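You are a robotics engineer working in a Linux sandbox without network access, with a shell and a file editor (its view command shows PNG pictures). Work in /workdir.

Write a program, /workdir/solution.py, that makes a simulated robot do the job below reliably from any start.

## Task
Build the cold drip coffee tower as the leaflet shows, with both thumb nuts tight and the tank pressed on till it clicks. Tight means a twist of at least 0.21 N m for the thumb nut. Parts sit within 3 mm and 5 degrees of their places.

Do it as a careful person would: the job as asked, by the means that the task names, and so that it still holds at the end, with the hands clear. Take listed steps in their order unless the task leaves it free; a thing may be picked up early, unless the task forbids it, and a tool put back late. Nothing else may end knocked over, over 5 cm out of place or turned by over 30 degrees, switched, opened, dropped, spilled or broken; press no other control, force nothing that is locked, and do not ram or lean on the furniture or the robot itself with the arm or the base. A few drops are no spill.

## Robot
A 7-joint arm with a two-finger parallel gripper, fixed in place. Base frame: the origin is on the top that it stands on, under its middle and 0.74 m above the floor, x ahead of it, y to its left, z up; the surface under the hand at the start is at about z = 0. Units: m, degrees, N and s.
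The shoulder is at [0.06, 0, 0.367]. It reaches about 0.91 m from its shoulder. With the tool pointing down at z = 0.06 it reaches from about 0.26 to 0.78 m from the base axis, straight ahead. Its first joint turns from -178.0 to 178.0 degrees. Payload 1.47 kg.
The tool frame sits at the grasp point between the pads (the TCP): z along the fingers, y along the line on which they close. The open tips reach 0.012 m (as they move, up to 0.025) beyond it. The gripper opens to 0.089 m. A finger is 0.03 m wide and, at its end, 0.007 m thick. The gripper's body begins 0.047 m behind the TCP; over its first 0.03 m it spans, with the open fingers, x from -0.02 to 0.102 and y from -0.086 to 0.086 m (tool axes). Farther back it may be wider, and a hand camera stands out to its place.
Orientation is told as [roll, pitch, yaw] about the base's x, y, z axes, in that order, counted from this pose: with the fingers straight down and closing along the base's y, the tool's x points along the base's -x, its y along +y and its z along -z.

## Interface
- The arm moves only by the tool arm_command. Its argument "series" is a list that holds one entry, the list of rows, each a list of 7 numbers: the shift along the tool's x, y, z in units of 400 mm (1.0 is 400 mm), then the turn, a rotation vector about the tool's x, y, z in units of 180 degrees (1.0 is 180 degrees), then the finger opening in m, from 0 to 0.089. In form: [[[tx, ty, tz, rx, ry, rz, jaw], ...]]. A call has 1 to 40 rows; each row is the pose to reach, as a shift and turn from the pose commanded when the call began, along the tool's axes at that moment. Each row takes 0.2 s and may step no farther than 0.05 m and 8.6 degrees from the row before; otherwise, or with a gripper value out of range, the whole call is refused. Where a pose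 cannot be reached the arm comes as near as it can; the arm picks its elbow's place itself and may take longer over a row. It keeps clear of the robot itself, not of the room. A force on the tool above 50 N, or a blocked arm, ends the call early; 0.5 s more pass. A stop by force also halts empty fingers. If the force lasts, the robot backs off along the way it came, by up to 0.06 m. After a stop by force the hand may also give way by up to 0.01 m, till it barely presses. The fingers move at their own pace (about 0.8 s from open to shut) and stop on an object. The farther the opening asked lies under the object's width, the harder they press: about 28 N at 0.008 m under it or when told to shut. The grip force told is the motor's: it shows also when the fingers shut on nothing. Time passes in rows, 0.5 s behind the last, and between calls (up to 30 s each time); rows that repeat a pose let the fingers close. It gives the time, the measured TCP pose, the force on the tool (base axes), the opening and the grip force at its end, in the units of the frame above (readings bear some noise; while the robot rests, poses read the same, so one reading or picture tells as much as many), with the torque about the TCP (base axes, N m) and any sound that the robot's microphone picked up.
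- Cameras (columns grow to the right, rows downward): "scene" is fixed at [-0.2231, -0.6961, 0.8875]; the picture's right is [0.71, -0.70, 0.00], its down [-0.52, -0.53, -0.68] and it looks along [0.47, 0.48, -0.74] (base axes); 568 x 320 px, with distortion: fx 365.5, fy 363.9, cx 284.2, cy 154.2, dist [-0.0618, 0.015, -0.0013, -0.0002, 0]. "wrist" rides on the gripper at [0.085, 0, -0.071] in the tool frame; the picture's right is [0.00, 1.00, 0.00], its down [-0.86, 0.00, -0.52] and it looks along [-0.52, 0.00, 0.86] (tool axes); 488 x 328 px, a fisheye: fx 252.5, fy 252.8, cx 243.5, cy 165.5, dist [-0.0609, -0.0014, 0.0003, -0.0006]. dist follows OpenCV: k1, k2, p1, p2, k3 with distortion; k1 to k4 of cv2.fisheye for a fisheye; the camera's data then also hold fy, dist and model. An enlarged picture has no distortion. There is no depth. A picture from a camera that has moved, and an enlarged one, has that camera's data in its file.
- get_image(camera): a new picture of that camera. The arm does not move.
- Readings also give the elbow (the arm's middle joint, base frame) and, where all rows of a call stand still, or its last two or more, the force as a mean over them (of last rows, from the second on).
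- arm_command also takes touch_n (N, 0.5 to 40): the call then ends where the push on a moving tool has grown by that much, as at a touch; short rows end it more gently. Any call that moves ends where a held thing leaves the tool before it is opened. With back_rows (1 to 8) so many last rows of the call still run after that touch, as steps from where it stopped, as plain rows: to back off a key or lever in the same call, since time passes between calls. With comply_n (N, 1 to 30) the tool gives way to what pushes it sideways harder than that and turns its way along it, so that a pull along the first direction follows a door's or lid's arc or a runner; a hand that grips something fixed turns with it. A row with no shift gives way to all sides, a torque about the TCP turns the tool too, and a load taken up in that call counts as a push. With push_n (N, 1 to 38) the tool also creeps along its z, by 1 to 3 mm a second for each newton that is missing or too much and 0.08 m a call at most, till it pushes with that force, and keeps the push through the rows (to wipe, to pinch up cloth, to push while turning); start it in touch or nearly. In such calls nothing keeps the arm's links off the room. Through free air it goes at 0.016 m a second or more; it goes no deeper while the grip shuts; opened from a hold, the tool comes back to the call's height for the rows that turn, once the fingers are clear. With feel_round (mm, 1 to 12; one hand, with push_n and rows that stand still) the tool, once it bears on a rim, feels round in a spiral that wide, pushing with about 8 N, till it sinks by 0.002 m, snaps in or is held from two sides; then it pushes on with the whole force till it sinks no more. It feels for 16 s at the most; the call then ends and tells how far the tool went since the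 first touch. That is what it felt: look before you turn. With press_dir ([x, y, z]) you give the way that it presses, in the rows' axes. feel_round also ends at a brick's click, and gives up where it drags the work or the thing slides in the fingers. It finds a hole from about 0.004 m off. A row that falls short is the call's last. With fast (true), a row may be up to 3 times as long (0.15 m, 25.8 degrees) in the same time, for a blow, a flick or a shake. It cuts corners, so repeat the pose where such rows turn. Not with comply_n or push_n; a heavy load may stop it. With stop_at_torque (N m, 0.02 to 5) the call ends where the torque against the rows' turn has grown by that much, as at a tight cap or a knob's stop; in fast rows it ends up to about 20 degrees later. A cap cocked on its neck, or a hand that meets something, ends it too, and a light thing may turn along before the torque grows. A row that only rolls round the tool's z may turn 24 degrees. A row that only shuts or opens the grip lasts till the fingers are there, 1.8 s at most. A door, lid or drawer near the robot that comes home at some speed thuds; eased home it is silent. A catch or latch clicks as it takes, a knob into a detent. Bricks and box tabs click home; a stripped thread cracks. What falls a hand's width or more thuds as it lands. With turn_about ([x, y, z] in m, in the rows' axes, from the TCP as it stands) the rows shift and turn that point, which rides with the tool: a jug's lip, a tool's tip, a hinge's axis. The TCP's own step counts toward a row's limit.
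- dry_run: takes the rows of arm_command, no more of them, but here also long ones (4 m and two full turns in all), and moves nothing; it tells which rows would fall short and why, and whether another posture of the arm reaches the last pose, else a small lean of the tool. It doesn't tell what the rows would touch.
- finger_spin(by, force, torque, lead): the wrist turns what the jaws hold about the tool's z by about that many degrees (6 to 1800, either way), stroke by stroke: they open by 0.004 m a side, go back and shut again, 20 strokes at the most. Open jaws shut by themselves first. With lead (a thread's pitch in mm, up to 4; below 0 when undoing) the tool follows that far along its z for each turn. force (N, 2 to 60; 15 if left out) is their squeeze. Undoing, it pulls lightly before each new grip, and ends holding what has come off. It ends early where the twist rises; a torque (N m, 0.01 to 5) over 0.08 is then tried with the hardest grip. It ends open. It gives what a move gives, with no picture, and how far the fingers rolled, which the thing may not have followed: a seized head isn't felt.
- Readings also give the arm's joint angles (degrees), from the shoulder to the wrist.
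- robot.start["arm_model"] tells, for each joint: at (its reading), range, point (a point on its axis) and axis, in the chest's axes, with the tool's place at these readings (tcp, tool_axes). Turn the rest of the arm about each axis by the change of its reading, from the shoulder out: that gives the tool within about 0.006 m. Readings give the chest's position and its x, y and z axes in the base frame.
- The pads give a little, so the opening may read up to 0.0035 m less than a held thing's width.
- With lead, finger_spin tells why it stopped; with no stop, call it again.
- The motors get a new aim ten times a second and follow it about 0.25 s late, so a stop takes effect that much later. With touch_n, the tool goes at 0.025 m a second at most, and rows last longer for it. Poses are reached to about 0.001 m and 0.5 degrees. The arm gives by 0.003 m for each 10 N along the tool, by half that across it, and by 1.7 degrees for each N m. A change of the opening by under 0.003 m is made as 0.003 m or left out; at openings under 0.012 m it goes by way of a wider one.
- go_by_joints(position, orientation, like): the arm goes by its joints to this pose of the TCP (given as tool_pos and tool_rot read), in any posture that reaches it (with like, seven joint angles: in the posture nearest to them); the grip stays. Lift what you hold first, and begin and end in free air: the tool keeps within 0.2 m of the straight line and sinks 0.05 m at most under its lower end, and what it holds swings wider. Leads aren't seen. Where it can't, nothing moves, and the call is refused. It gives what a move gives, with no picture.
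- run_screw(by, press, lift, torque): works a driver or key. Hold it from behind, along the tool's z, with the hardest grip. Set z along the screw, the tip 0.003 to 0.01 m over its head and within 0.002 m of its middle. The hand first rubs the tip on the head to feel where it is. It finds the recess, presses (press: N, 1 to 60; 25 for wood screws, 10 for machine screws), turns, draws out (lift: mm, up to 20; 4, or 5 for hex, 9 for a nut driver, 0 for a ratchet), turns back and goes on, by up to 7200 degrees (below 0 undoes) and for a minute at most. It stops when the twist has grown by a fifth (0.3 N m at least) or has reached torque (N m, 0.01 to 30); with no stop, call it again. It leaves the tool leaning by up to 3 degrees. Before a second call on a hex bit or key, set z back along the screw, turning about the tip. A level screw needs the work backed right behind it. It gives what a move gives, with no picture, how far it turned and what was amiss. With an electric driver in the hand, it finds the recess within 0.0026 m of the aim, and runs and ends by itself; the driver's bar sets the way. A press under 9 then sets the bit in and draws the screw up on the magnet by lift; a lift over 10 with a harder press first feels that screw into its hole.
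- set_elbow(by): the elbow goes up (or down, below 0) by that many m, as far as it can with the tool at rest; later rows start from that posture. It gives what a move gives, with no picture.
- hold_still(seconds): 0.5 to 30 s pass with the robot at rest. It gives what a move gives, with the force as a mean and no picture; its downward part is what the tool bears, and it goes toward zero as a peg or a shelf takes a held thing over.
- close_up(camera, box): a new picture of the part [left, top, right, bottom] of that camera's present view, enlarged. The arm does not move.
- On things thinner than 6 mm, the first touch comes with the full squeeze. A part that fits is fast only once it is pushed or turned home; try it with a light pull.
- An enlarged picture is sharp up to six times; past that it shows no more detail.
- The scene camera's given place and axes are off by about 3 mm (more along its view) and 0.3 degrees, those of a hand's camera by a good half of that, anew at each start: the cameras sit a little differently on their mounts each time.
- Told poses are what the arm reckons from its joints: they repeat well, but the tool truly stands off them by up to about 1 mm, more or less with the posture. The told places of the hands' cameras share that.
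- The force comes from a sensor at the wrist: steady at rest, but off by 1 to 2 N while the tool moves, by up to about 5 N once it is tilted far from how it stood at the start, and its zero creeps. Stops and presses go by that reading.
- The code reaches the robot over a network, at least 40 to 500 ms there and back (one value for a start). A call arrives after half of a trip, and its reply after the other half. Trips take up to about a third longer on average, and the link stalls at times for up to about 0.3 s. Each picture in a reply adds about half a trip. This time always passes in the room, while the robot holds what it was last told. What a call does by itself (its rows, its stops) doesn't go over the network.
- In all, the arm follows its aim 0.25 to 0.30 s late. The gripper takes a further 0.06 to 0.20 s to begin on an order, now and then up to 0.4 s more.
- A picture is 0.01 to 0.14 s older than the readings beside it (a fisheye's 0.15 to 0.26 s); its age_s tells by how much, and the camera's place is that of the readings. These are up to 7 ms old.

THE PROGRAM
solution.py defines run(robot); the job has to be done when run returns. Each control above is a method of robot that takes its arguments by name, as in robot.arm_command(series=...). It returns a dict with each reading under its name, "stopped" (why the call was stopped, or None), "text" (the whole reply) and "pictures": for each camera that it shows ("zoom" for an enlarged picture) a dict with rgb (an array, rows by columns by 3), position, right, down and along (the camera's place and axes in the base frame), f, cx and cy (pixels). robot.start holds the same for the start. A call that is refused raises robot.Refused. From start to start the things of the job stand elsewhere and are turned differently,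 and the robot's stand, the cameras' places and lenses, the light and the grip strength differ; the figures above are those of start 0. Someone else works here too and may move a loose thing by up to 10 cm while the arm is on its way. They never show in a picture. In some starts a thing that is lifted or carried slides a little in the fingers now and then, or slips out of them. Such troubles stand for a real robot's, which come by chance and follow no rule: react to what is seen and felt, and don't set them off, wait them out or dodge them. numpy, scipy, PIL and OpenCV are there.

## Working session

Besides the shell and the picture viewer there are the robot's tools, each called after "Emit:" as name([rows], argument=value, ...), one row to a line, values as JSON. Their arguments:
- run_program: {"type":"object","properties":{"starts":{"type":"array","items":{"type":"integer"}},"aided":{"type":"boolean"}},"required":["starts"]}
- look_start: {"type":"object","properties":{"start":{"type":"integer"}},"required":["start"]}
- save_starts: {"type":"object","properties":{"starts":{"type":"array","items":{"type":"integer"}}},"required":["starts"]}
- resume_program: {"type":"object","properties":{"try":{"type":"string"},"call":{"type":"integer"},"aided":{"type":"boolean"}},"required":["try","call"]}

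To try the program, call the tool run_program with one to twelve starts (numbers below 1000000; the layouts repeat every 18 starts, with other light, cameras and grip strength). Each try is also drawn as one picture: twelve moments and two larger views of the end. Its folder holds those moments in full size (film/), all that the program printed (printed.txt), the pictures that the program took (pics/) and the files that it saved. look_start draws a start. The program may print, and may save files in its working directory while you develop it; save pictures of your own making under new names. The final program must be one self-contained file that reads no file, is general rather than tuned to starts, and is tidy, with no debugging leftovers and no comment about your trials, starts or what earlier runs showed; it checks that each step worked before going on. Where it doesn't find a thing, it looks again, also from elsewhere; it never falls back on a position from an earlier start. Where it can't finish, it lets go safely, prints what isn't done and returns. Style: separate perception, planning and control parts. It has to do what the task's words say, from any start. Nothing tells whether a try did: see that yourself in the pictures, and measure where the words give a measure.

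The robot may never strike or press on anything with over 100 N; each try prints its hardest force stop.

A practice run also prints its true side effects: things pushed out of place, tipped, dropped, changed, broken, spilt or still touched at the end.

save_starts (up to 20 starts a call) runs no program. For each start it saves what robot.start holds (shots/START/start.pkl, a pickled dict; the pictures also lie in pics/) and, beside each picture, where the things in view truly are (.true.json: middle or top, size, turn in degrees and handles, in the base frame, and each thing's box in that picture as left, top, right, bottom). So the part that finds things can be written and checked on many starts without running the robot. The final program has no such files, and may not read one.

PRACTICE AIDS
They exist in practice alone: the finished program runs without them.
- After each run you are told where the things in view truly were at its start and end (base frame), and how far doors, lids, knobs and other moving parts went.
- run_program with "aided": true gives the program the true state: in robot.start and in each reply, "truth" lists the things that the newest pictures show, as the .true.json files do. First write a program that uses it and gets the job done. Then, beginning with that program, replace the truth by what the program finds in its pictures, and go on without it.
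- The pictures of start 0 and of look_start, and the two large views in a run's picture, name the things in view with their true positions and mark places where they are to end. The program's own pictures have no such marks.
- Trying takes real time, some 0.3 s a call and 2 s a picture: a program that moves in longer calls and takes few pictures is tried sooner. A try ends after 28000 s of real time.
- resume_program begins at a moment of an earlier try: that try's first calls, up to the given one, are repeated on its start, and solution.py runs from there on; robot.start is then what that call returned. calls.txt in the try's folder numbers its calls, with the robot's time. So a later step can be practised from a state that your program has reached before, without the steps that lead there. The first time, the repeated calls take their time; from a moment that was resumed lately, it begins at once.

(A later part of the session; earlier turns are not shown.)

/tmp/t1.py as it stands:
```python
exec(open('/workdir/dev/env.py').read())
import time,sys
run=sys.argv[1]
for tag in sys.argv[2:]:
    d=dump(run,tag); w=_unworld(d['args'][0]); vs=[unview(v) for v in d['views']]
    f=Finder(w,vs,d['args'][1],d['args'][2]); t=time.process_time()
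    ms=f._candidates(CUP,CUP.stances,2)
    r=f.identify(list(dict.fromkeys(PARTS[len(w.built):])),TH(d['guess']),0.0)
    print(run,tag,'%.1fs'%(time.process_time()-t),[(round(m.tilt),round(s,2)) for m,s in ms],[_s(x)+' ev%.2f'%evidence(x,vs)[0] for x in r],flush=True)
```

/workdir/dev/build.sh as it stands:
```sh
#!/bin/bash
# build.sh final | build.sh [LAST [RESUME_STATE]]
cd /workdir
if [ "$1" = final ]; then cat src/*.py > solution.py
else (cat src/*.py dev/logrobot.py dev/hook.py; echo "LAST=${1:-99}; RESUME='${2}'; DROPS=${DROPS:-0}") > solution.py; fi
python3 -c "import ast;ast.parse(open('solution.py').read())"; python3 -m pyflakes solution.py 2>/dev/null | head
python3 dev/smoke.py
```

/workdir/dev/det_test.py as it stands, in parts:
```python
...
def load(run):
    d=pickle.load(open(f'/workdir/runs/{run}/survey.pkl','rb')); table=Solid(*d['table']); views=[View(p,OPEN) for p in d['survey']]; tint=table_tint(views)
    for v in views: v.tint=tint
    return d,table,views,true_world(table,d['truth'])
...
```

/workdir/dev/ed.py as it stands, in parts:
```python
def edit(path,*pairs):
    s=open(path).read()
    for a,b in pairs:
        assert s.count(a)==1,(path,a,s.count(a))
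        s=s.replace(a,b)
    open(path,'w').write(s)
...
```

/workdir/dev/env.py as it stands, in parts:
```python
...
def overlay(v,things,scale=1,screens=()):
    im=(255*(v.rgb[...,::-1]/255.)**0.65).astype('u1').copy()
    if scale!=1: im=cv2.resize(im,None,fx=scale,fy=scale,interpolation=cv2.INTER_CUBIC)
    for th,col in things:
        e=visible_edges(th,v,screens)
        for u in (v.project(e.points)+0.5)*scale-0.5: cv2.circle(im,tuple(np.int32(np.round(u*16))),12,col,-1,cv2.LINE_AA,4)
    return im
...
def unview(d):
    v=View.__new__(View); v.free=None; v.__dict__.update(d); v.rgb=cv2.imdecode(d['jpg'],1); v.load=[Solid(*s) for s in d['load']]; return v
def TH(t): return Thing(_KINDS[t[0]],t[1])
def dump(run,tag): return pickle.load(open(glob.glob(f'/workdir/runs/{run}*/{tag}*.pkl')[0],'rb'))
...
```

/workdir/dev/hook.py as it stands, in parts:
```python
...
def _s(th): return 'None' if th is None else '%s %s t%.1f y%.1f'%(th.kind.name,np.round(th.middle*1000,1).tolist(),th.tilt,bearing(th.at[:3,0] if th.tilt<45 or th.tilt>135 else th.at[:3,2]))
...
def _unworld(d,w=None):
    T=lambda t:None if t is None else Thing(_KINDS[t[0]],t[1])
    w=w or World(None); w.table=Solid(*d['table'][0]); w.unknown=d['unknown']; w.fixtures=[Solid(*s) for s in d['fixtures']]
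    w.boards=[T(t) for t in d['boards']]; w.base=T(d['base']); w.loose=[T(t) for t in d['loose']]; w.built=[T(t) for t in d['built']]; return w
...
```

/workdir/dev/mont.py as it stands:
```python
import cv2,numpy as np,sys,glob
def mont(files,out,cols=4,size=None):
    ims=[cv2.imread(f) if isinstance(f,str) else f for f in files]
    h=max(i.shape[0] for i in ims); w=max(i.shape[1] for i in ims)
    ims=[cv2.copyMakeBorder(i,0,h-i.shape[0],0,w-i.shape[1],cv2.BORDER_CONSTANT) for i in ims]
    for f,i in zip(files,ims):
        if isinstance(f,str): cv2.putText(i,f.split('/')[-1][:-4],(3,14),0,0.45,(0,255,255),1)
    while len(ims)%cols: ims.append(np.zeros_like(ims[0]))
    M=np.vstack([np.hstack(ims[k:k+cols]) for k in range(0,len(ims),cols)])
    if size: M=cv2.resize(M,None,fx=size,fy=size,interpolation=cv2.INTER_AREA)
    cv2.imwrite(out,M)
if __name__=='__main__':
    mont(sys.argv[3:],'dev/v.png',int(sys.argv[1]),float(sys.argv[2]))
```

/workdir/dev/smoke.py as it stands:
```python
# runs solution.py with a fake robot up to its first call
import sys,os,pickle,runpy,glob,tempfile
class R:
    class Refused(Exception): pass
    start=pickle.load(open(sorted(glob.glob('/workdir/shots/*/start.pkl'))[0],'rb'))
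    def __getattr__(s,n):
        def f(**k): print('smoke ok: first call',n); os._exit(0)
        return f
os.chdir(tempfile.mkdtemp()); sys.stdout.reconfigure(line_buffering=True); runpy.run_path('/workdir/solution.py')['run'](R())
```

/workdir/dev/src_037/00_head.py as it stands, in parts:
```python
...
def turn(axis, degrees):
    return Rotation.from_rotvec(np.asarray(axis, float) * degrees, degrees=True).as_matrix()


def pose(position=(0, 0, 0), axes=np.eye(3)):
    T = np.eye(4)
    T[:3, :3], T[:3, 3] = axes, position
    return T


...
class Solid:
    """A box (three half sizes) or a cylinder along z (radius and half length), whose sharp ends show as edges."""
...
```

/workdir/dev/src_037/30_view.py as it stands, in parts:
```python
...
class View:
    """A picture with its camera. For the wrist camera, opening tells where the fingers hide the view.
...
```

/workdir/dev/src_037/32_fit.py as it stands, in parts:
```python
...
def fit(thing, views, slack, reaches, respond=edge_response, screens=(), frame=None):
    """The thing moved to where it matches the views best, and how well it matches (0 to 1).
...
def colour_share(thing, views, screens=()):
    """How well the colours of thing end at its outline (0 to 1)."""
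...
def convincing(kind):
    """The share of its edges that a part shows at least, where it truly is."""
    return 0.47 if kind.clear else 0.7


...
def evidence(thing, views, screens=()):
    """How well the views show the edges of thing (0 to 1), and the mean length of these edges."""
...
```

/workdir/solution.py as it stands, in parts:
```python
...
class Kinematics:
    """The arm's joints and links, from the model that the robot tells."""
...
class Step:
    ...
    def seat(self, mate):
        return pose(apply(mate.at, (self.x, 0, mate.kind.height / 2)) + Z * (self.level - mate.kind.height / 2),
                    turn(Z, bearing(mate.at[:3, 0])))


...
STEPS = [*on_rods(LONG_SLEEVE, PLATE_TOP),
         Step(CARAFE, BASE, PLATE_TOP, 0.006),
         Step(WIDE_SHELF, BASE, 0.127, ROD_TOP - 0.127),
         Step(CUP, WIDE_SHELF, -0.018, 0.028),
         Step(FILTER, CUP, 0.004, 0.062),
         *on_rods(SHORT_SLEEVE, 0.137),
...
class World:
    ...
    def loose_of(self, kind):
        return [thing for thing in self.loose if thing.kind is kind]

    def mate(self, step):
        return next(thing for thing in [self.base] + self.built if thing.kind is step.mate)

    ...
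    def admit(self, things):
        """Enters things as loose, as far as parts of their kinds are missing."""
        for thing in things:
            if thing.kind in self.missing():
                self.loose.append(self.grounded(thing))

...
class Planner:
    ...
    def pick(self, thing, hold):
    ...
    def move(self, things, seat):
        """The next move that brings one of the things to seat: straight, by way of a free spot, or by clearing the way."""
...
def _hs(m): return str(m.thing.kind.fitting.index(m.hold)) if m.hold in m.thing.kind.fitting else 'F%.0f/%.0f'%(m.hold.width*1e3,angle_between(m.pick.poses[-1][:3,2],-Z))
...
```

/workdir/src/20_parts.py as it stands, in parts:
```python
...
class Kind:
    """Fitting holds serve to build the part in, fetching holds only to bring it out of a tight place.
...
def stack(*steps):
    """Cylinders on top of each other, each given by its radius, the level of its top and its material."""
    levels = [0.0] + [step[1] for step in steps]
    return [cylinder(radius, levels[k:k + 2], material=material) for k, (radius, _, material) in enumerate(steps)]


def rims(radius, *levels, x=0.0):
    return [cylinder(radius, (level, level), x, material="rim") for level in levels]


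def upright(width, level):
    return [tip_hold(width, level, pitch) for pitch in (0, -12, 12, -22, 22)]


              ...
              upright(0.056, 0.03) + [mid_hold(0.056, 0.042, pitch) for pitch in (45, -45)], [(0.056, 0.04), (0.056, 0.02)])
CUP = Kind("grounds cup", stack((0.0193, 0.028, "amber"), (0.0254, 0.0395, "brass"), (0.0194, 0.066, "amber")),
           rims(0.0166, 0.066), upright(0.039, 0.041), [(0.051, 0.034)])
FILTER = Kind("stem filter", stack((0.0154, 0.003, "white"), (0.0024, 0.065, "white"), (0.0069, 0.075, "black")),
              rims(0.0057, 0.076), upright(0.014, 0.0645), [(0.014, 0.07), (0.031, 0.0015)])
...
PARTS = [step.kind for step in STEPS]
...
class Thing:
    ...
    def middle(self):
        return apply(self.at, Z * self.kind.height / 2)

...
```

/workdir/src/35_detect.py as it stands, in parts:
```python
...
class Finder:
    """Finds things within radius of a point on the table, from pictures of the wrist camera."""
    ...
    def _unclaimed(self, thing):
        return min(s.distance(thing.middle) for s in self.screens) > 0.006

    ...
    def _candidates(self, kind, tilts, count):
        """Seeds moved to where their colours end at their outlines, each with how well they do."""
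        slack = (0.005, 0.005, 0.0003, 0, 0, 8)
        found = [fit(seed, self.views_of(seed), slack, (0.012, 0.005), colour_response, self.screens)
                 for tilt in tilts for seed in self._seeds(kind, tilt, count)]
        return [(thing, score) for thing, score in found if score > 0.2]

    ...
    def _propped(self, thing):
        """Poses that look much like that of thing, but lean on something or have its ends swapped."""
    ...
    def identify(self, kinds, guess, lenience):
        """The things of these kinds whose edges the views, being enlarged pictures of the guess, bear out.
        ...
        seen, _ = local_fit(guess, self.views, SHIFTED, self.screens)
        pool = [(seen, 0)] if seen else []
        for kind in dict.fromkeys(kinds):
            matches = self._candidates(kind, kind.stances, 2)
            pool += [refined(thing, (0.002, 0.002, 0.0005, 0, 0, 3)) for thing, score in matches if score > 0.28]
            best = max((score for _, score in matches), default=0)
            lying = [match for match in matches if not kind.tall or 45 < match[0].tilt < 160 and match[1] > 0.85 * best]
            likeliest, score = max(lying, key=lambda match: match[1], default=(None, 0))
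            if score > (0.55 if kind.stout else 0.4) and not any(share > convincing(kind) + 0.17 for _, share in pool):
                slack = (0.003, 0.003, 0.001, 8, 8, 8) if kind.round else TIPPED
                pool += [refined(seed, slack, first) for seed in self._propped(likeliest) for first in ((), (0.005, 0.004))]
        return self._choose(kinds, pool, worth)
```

```bash
cd /workdir; export OMP_NUM_THREADS=1 OPENBLAS_NUM_THREADS=1
cat > /tmp/e2.py <<'E'
exec(open('/workdir/dev/ed.py').read())
edit('/workdir/src/35_detect.py',
('''            if score > (0.55 if kind.stout else 0.4) and not any(share > convincing(kind) + 0.17 for _, share in pool):''',
'''            matched = score > (0.6 if kind.rolls or kind.round and not kind.tall else 0.4)
            if matched and not any(share > convincing(kind) + 0.17 for _, share in pool):'''))
E
python3 /tmp/e2.py
python3 /tmp/t1.py 037_start178 d107 d109 d110 d115 d134 d143 > /tmp/a.txt 2>&1 &
cat > /tmp/t2.py <<'E'
exec(open('/workdir/dev/env.py').read())
import re
rows=[]
for run in sorted(glob.glob('/workdir/runs/037_start*')+glob.glob('/workdir/runs/032_start*')):
    if not os.path.exists(run+'/log.txt'): continue
    L=[l for l in open(run+'/log.txt') if re.match(r'# d\d+ _sight w',l) and 'TRUE' in l and ' t0.0 ' in l]
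    for l in L:
        tag=l.split()[1]; f=glob.glob(run+'/'+tag+'_*.pkl')
        if not f: continue
        d=pickle.load(open(f[0],'rb'))
        if len(d['views'])<2: continue
        th=TH(d['fit']); t0=TH(d['thing']); tr=eval(l.split('TRUE')[1]); tr=[t for t in tr if t[2]==0 and abs(t[1][2]-t0.middle[2])<0.003]
        if len(tr)!=1: continue
        vv=View.__new__(View); vv.__dict__.update(d['views'][-1]); eye=vv.eye
        s=th.middle-eye; dz=th.middle[2]-t0.middle[2]
        e0=(th.middle-np.array(tr[0][1]))[:2]; sl=(-s/s[2]*dz)[:2]
        rows.append((run[-3:],th.kind.name,dz*1e3,*(e0*1e3),*(sl*1e3),*(d['tool'][:2,2])))
A=np.array([r[2:] for r in rows])
for k in (0,0.25,0.5,0.75,1):
    e=np.linalg.norm(A[:,1:3]+k*A[:,3:5],axis=1); print(k,len(e),np.percentile(e,[50,80,95,99]).round(2))
for r in rows:
    if r[0]=='187': print(r[:2],np.round(r[2:],1))
E
python3 /tmp/t2.py; wait; cat /tmp/a.txt
```

```text
0 297 [0.77 1.19 2.25 3.02]
0.25 297 [0.77 1.17 2.24 3.89]
0.5 297 [0.79 1.26 2.25 4.78]
0.75 297 [0.85 1.36 2.36 5.78]
1 297 [0.9  1.5  2.77 6.87]
('187', 'long sleeve') [-2.4 -1.5  1.   1.6 -5.9 -0.2  0.7]
('187', 'long sleeve') [-2.5 -2.4  1.5 -1.7  6.4  0.2 -0.7]
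('187', 'long sleeve') [-2.3 -2.4  1.8 -1.6  5.8  0.2 -0.7]
('187', 'carafe') [-0.3 -1.8  0.7  0.   0.   0.3  0.6]
('187', 'wide-hole shelf') [-0.8 -2.2  0.2 -0.4 -0.4  0.  -0. ]
('187', 'grounds cup') [-0.9 -2.   0.1  0.8  0.  -0.2 -0. ]
('187', 'stem filter') [ 1.7  1.1 -1.3 -1.3  0.  -0.2  0. ]
('187', 'stem filter') [ 0.5 -0.1 -1.2 -0.4 -0.1 -0.2 -0.1]
('187', 'short sleeve') [-2.6 -2.   1.2  1.2  1.2 -0.   0. ]
('187', 'short sleeve') [-1.5 -2.7  1.2  1.  -0.  -0.   0. ]
('187', 'small-hole shelf') [-0.4 -2.   1.   0.2  0.3 -0.  -0. ]
('187', 'collar') [-1.7 -2.3  0.4  1.2  0.3  0.   0. ]
('187', 'collar') [-2.4 -3.   1.6 -2.7 -1.6  0.3  0.2]
('187', 'collar') [-2.8 -2.5  1.5 -3.7  1.   0.4 -0.1]
('187', 'collar') [-2.4 -2.9  1.2  0.8  0.   0.4  0. ]
('187', 'collar') [-2.8 -2.6  1.7 -4.1 -2.4  0.4  0.2]
('187', 'collar') [-3.3 -2.2  1.8 -5.6  1.5  0.5 -0.1]
('187', 'collar') [-2.4 -2.7  0.   1.6  0.8  0.   0. ]
('187', 'thumb nut') [-1.9 -2.6  0.6  1.4  0.  -0.   0. ]
('187', 'thumb nut') [-1.6 -2.5  1.   1.1  0.3 -0.   0. ]
037_start178 d107 5.5s [(0, np.float64(0.26)), (180, np.float64(0.26)), (78, np.float64(0.4)), (78, np.float64(0.25))] []
037_start178 d109 12.7s [(0, np.float64(0.23)), (180, np.float64(0.22)), (78, np.float64(0.5)), (78, np.float64(0.23))] []
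037_start178 d110 11.0s [(0, np.float64(0.23)), (78, np.float64(0.5)), (78, np.float64(0.24))] []
037_start178 d115 4.8s [(0, np.float64(0.4)), (180, np.float64(0.4)), (78, np.float64(0.33))] []
037_start178 d134 6.5s [(0, np.float64(0.24)), (78, np.float64(0.51)), (78, np.float64(0.21))] []
037_start178 d143 11.4s [(0, np.float64(0.24)), (180, np.float64(0.25)), (78, np.float64(0.51)), (78, np.float64(0.21))] []
```

```bash
cd /workdir; export OMP_NUM_THREADS=1 OPENBLAS_NUM_THREADS=1
cat > /tmp/t3.py <<'E'
exec(open('/workdir/dev/env.py').read())
ims=[]
for tag in ('d109','d134'):
    d=dump('037_start178',tag); w=_unworld(d['args'][0]); vs=[unview(v) for v in d['views']]
    f=Finder(w,vs,d['args'][1],d['args'][2])
    ms=f._candidates(CUP,CUP.stances,2); m=max(ms,key=lambda x:x[1])[0]; print(_s(m))
    out=[]
    for seed in f._propped(m):
        for first in ((),(0.005,0.004)):
            t=fit(seed,f.views,(0.003,0.003,0.001,8,8,8),(*first,0.004,0.0015),screens=f.screens)[0]
            out.append((evidence(t,f.views,f.screens)[0],colour_share(t,f.views,f.screens),t,seed))
    out.sort(key=lambda o:-o[0])
    for o in out[:5]: print('%.2f %.2f'%o[:2],_s(o[2]),'<-',_s(o[3]),f._unclaimed(o[2]))
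    ims.append(cv2.resize(overlay(vs[0],[(out[0][2],(0,255,0))],2,f.screens),(800,560)))
cv2.imwrite('/workdir/dev/v.png',np.hstack(ims))
E
python3 /tmp/t3.py
```

```text
grounds cup [390.6, 93.7, 25.9] t78.0 y97.8
0.77 0.54 grounds cup [390.9, 98.3, 30.8] t60.9 y94.7 <- grounds cup [392.3, 93.2, 32.5] t62.0 y97.8 True
0.76 0.55 grounds cup [390.8, 99.4, 31.8] t118.4 y-85.8 <- grounds cup [392.3, 93.2, 32.6] t118.0 y-82.2 True
0.68 0.38 grounds cup [390.0, 98.7, 26.8] t95.1 y100.9 <- grounds cup [390.7, 93.7, 26.1] t98.0 y97.8 True
0.65 0.36 grounds cup [389.8, 98.6, 26.0] t91.1 y100.3 <- grounds cup [390.5, 93.8, 25.4] t90.0 y97.8 True
0.64 0.39 grounds cup [390.4, 98.3, 28.2] t96.6 y101.2 <- grounds cup [391.2, 93.5, 28.2] t107.0 y97.8 True
grounds cup [390.2, 94.9, 25.9] t78.0 y96.7
0.74 0.54 grounds cup [390.9, 98.1, 30.6] t60.9 y94.5 <- grounds cup [391.9, 94.1, 32.5] t62.0 y96.7 True
0.72 0.56 grounds cup [391.0, 99.0, 32.6] t118.4 y-85.7 <- grounds cup [391.9, 94.1, 32.6] t118.0 y-83.3 True
0.72 0.54 grounds cup [389.4, 97.8, 27.5] t62.5 y93.9 <- grounds cup [390.7, 94.7, 28.1] t73.0 y96.7 True
0.70 0.54 grounds cup [391.3, 97.8, 31.9] t61.4 y94.1 <- grounds cup [391.9, 94.1, 32.5] t62.0 y96.7 True
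0.68 0.53 grounds cup [390.6, 97.3, 27.5] t64.0 y95.3 <- grounds cup [390.7, 94.7, 28.1] t73.0 y96.7 True
```

View /workdir/dev/v.png

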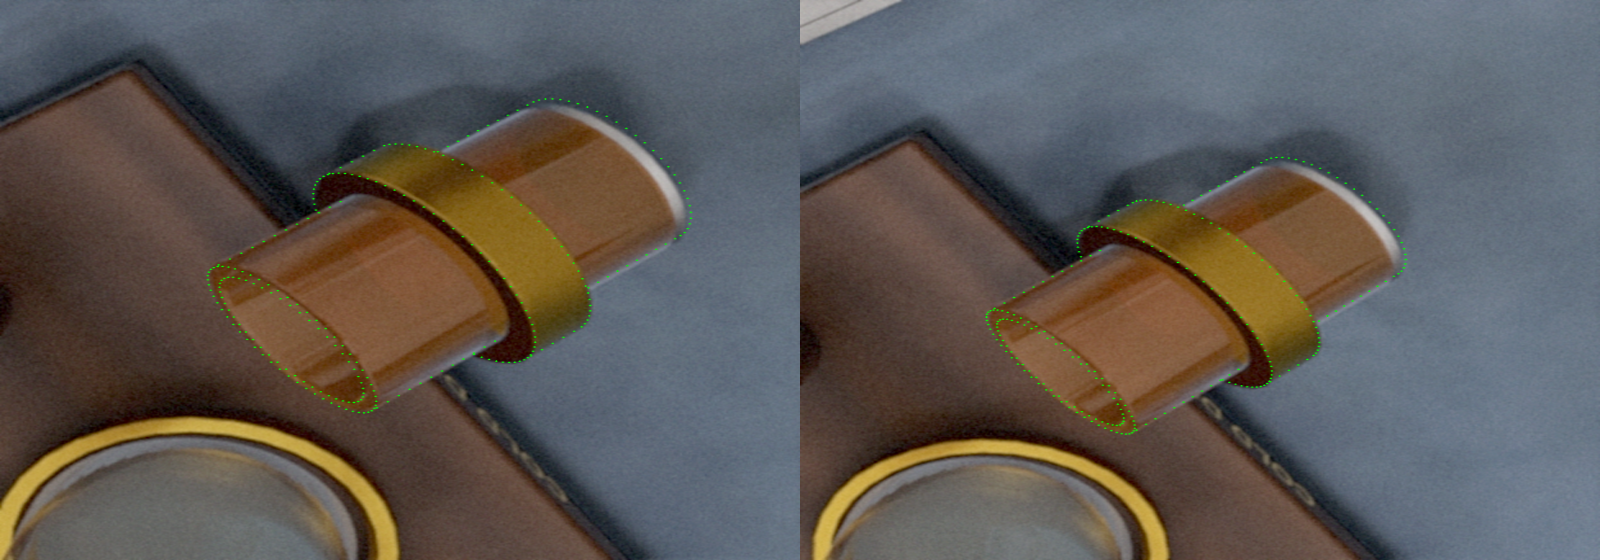

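```bash
cd /workdir; export OMP_NUM_THREADS=1 OPENBLAS_NUM_THREADS=1
cat > /tmp/t4.py <<'E'
exec(open('/workdir/dev/env.py').read())
import re,sys
def mk(r,h): return Kind("grounds cup", stack(*([(r,h,None)] if h else []),(0.0193, 0.028, "amber"), (0.0254, 0.0395, "brass"), (0.0194, 0.066, "amber")),rims(0.0166, 0.066), upright(0.039, 0.041), [(0.051, 0.034)])
ups=[]
for run in sorted(glob.glob('/workdir/runs/032_start*'))[:10]:
    L=[l for l in open(run+'/log.txt') if re.match(r'# d\d+ (_sight|_gripped|_fit_held) w',l) and 'deg grounds cup' in l][:5]
    for l in L:
        f=glob.glob(run+'/'+l.split()[1]+'_*.pkl')
        if f: d=pickle.load(open(f[0],'rb')); ups.append((d['fit'][1],[unview(v) for v in d['views']],[Solid(*s) for s in d['screens']]))
ly=[]
for run,tag,mid,t,y in [('037_start178','d109',(.3909,.0983,.0308),61,94.7),('037_start178','d134',(.3909,.0983,.0308),61,94.7),('037_start180','d114',(.3419,-.2214,.0251),90,-154),('037_start180','d143',(.3415,-.2218,.0251),90,-154)]:
    d=dump(run,tag); vs=[unview(v) for v in d['views']]; f=Finder(_unworld(d['args'][0]),vs,d['args'][1],d['args'][2]); ly.append((f,np.array(mid),t,y))
for r,h in [(0,0),(0.018,0.002),(0.0175,0.002),(0.0182,0.0028),(0.0185,0.003)][int(sys.argv[1])::2]:
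    K=mk(r,h); ev=[evidence(fit(Thing(K,at),vs,(.001,.001,.0007,0,0,0),(0.0025,0.001),screens=sc)[0],vs,sc)[0] for at,vs,sc in ups]
    o=[]
    for f,mid,t,y in ly:
        e=[]
        for tt,yy in ((t,y),(180-t,y+180)):
            R=turn(Z,yy)@turn(Y,tt); th=fit(Thing(K,pose(mid-R[:,2]*0.033,R)),f.views,(0.003,0.003,0.001,8,8,8),(0.004,0.0015),screens=f.screens)[0]; e.append(evidence(th,f.views,f.screens)[0])
        o.append('%.2f/%.2f'%tuple(e))
    print(r,h,K.stances,len(ev),np.percentile(ev,[0,10,50]).round(2),o,flush=True)
E
python3 /tmp/t4.py 1 > /tmp/a.txt 2>&1 & python3 /tmp/t4.py 0; wait; cat /tmp/a.txt
```

```text
0 0 [0, 180, 78] 50 [0.78 0.85 0.92] ['0.78/0.75', '0.74/0.70', '0.89/0.71', '0.85/0.67']
0.0175 0.002 [0, 180, 77] 50 [0.78 0.88 0.92] ['0.82/0.83', '0.77/0.78', '0.91/0.79', '0.87/0.76']
0.0185 0.003 [0, 180, 76] 50 [0.79 0.88 0.91] ['0.78/0.75', '0.80/0.73', '0.80/0.69', '0.81/0.64']
0.018 0.002 [0, 180, 77] 50 [0.78 0.87 0.92] ['0.79/0.81', '0.76/0.77', '0.91/0.79', '0.86/0.75']
0.0182 0.0028 [0, 180, 76] 50 [0.79 0.87 0.92] ['0.82/0.77', '0.79/0.74', '0.83/0.62', '0.84/0.66']
```

```bash
cd /workdir; export OMP_NUM_THREADS=1 OPENBLAS_NUM_THREADS=1
cat > /tmp/e3.py <<'E'
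exec(open('/workdir/dev/ed.py').read())
edit('/workdir/src/20_parts.py',
('''CUP = Kind("grounds cup", stack((0.0193, 0.028, "amber"), (0.0254, 0.0395, "brass"), (0.0194, 0.066, "amber")),
''','''CUP = Kind("grounds cup",
           stack((0.0182, 0.0028, None), (0.0193, 0.028, "amber"), (0.0254, 0.0395, "brass"), (0.0194, 0.066, "amber")),
'''))
E
python3 /tmp/e3.py
cat > /tmp/t5.py <<'E'
exec(open('/workdir/dev/env.py').read())
import time,sys,re
runs=sorted(glob.glob('/workdir/runs/037_start*'))[int(sys.argv[1])::2]
n=bad=0; T=T0=0
for run in runs:
    L=open(run+'/log.txt').read().split('=== STEP 0')[0]
    for tag,t0 in re.findall(r'# (d\d+) identify ([\d.]+)s',L):
        d=pickle.load(open(glob.glob(run+'/'+tag+'_*.pkl')[0],'rb')); w=_unworld(d['args'][0]); vs=[unview(v) for v in d['views']]
        t=time.process_time(); r=Finder(w,vs,d['args'][1],d['args'][2]).identify(list(dict.fromkeys(PARTS)),TH(d['guess']),0.0); T+=time.process_time()-t; T0+=float(t0)
        old=[TH(x) for x in d['found']]; n+=1
        same=len(old)==len(r) and all(any(a.kind is b.kind and np.linalg.norm(a.middle-b.middle)<0.002 and abs(a.tilt-b.tilt)<4 for b in r) for a in old)
        if not same: bad+=1; print(run[-3:],tag,[_s(x) for x in old],'->',[_s(x) for x in r],flush=True)
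print(n,bad,T,T0)
E
time (python3 /tmp/t5.py 1 > /tmp/a.txt 2>&1 & python3 /tmp/t5.py 0; wait); cat /tmp/a.txt
```

```text
64 0 165.8793818009999 122.90000000000005
64 0 191.2927802870001 143.59999999999994
real	3m21.211s
user	5m58.294s
sys	0m0.806s
```

```bash
cd /workdir; export OMP_NUM_THREADS=1 OPENBLAS_NUM_THREADS=1
cat > /tmp/t6.py <<'E'
exec(open('/workdir/dev/env.py').read())
import time
st=pickle.load(open('/workdir/runs/037_start178/state04.pkl','rb'))
for tag in ('d109','d134'):
    d=dump('037_start178',tag); w=_unworld(d['args'][0]); vs=[unview(v) for v in d['views']]
    r=Finder(w,vs,d['args'][1],d['args'][2]).identify(list(dict.fromkeys(PARTS[len(w.built):])),TH(d['guess']),0.0)
    print([_s(x) for x in r]); w.admit(r)
    if r:
        p=Planner(Kinematics(st['start']),w); step=STEPS[4]; t=time.time()
        try:
            m=p.move(w.loose_of(CUP),step.seat(w.mate(step))); print(_hs(m),m.pick.room,m.drag,None if m.spot is None else _s(Thing(CUP,m.spot)),time.time()-t)
        except Trouble as e: print('T',e)
E
python3 /tmp/t6.py; dev/build.sh final; awk 'length>128{print FILENAME": "FNR}' solution.py; wc -l solution.py; grep -n -i -E "debug|start [0-9]|truth|TODO" solution.py | head; cp solution.py dev/final_038.py; cp -r src dev/src_038
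```

```text
['grounds cup [390.1, 98.9, 27.6] t60.2 y94.1']
F0/0 0.022722885883645964 [-0.0041 -0.0699  0.    ] None 13.19922924041748
['grounds cup [390.1, 98.6, 27.7] t60.6 y94.4']
F0/0 0.02279539911649441 [-0.0037 -0.0699  0.    ] None 14.217566728591919
smoke ok: first call arm_command
2528 solution.py
```

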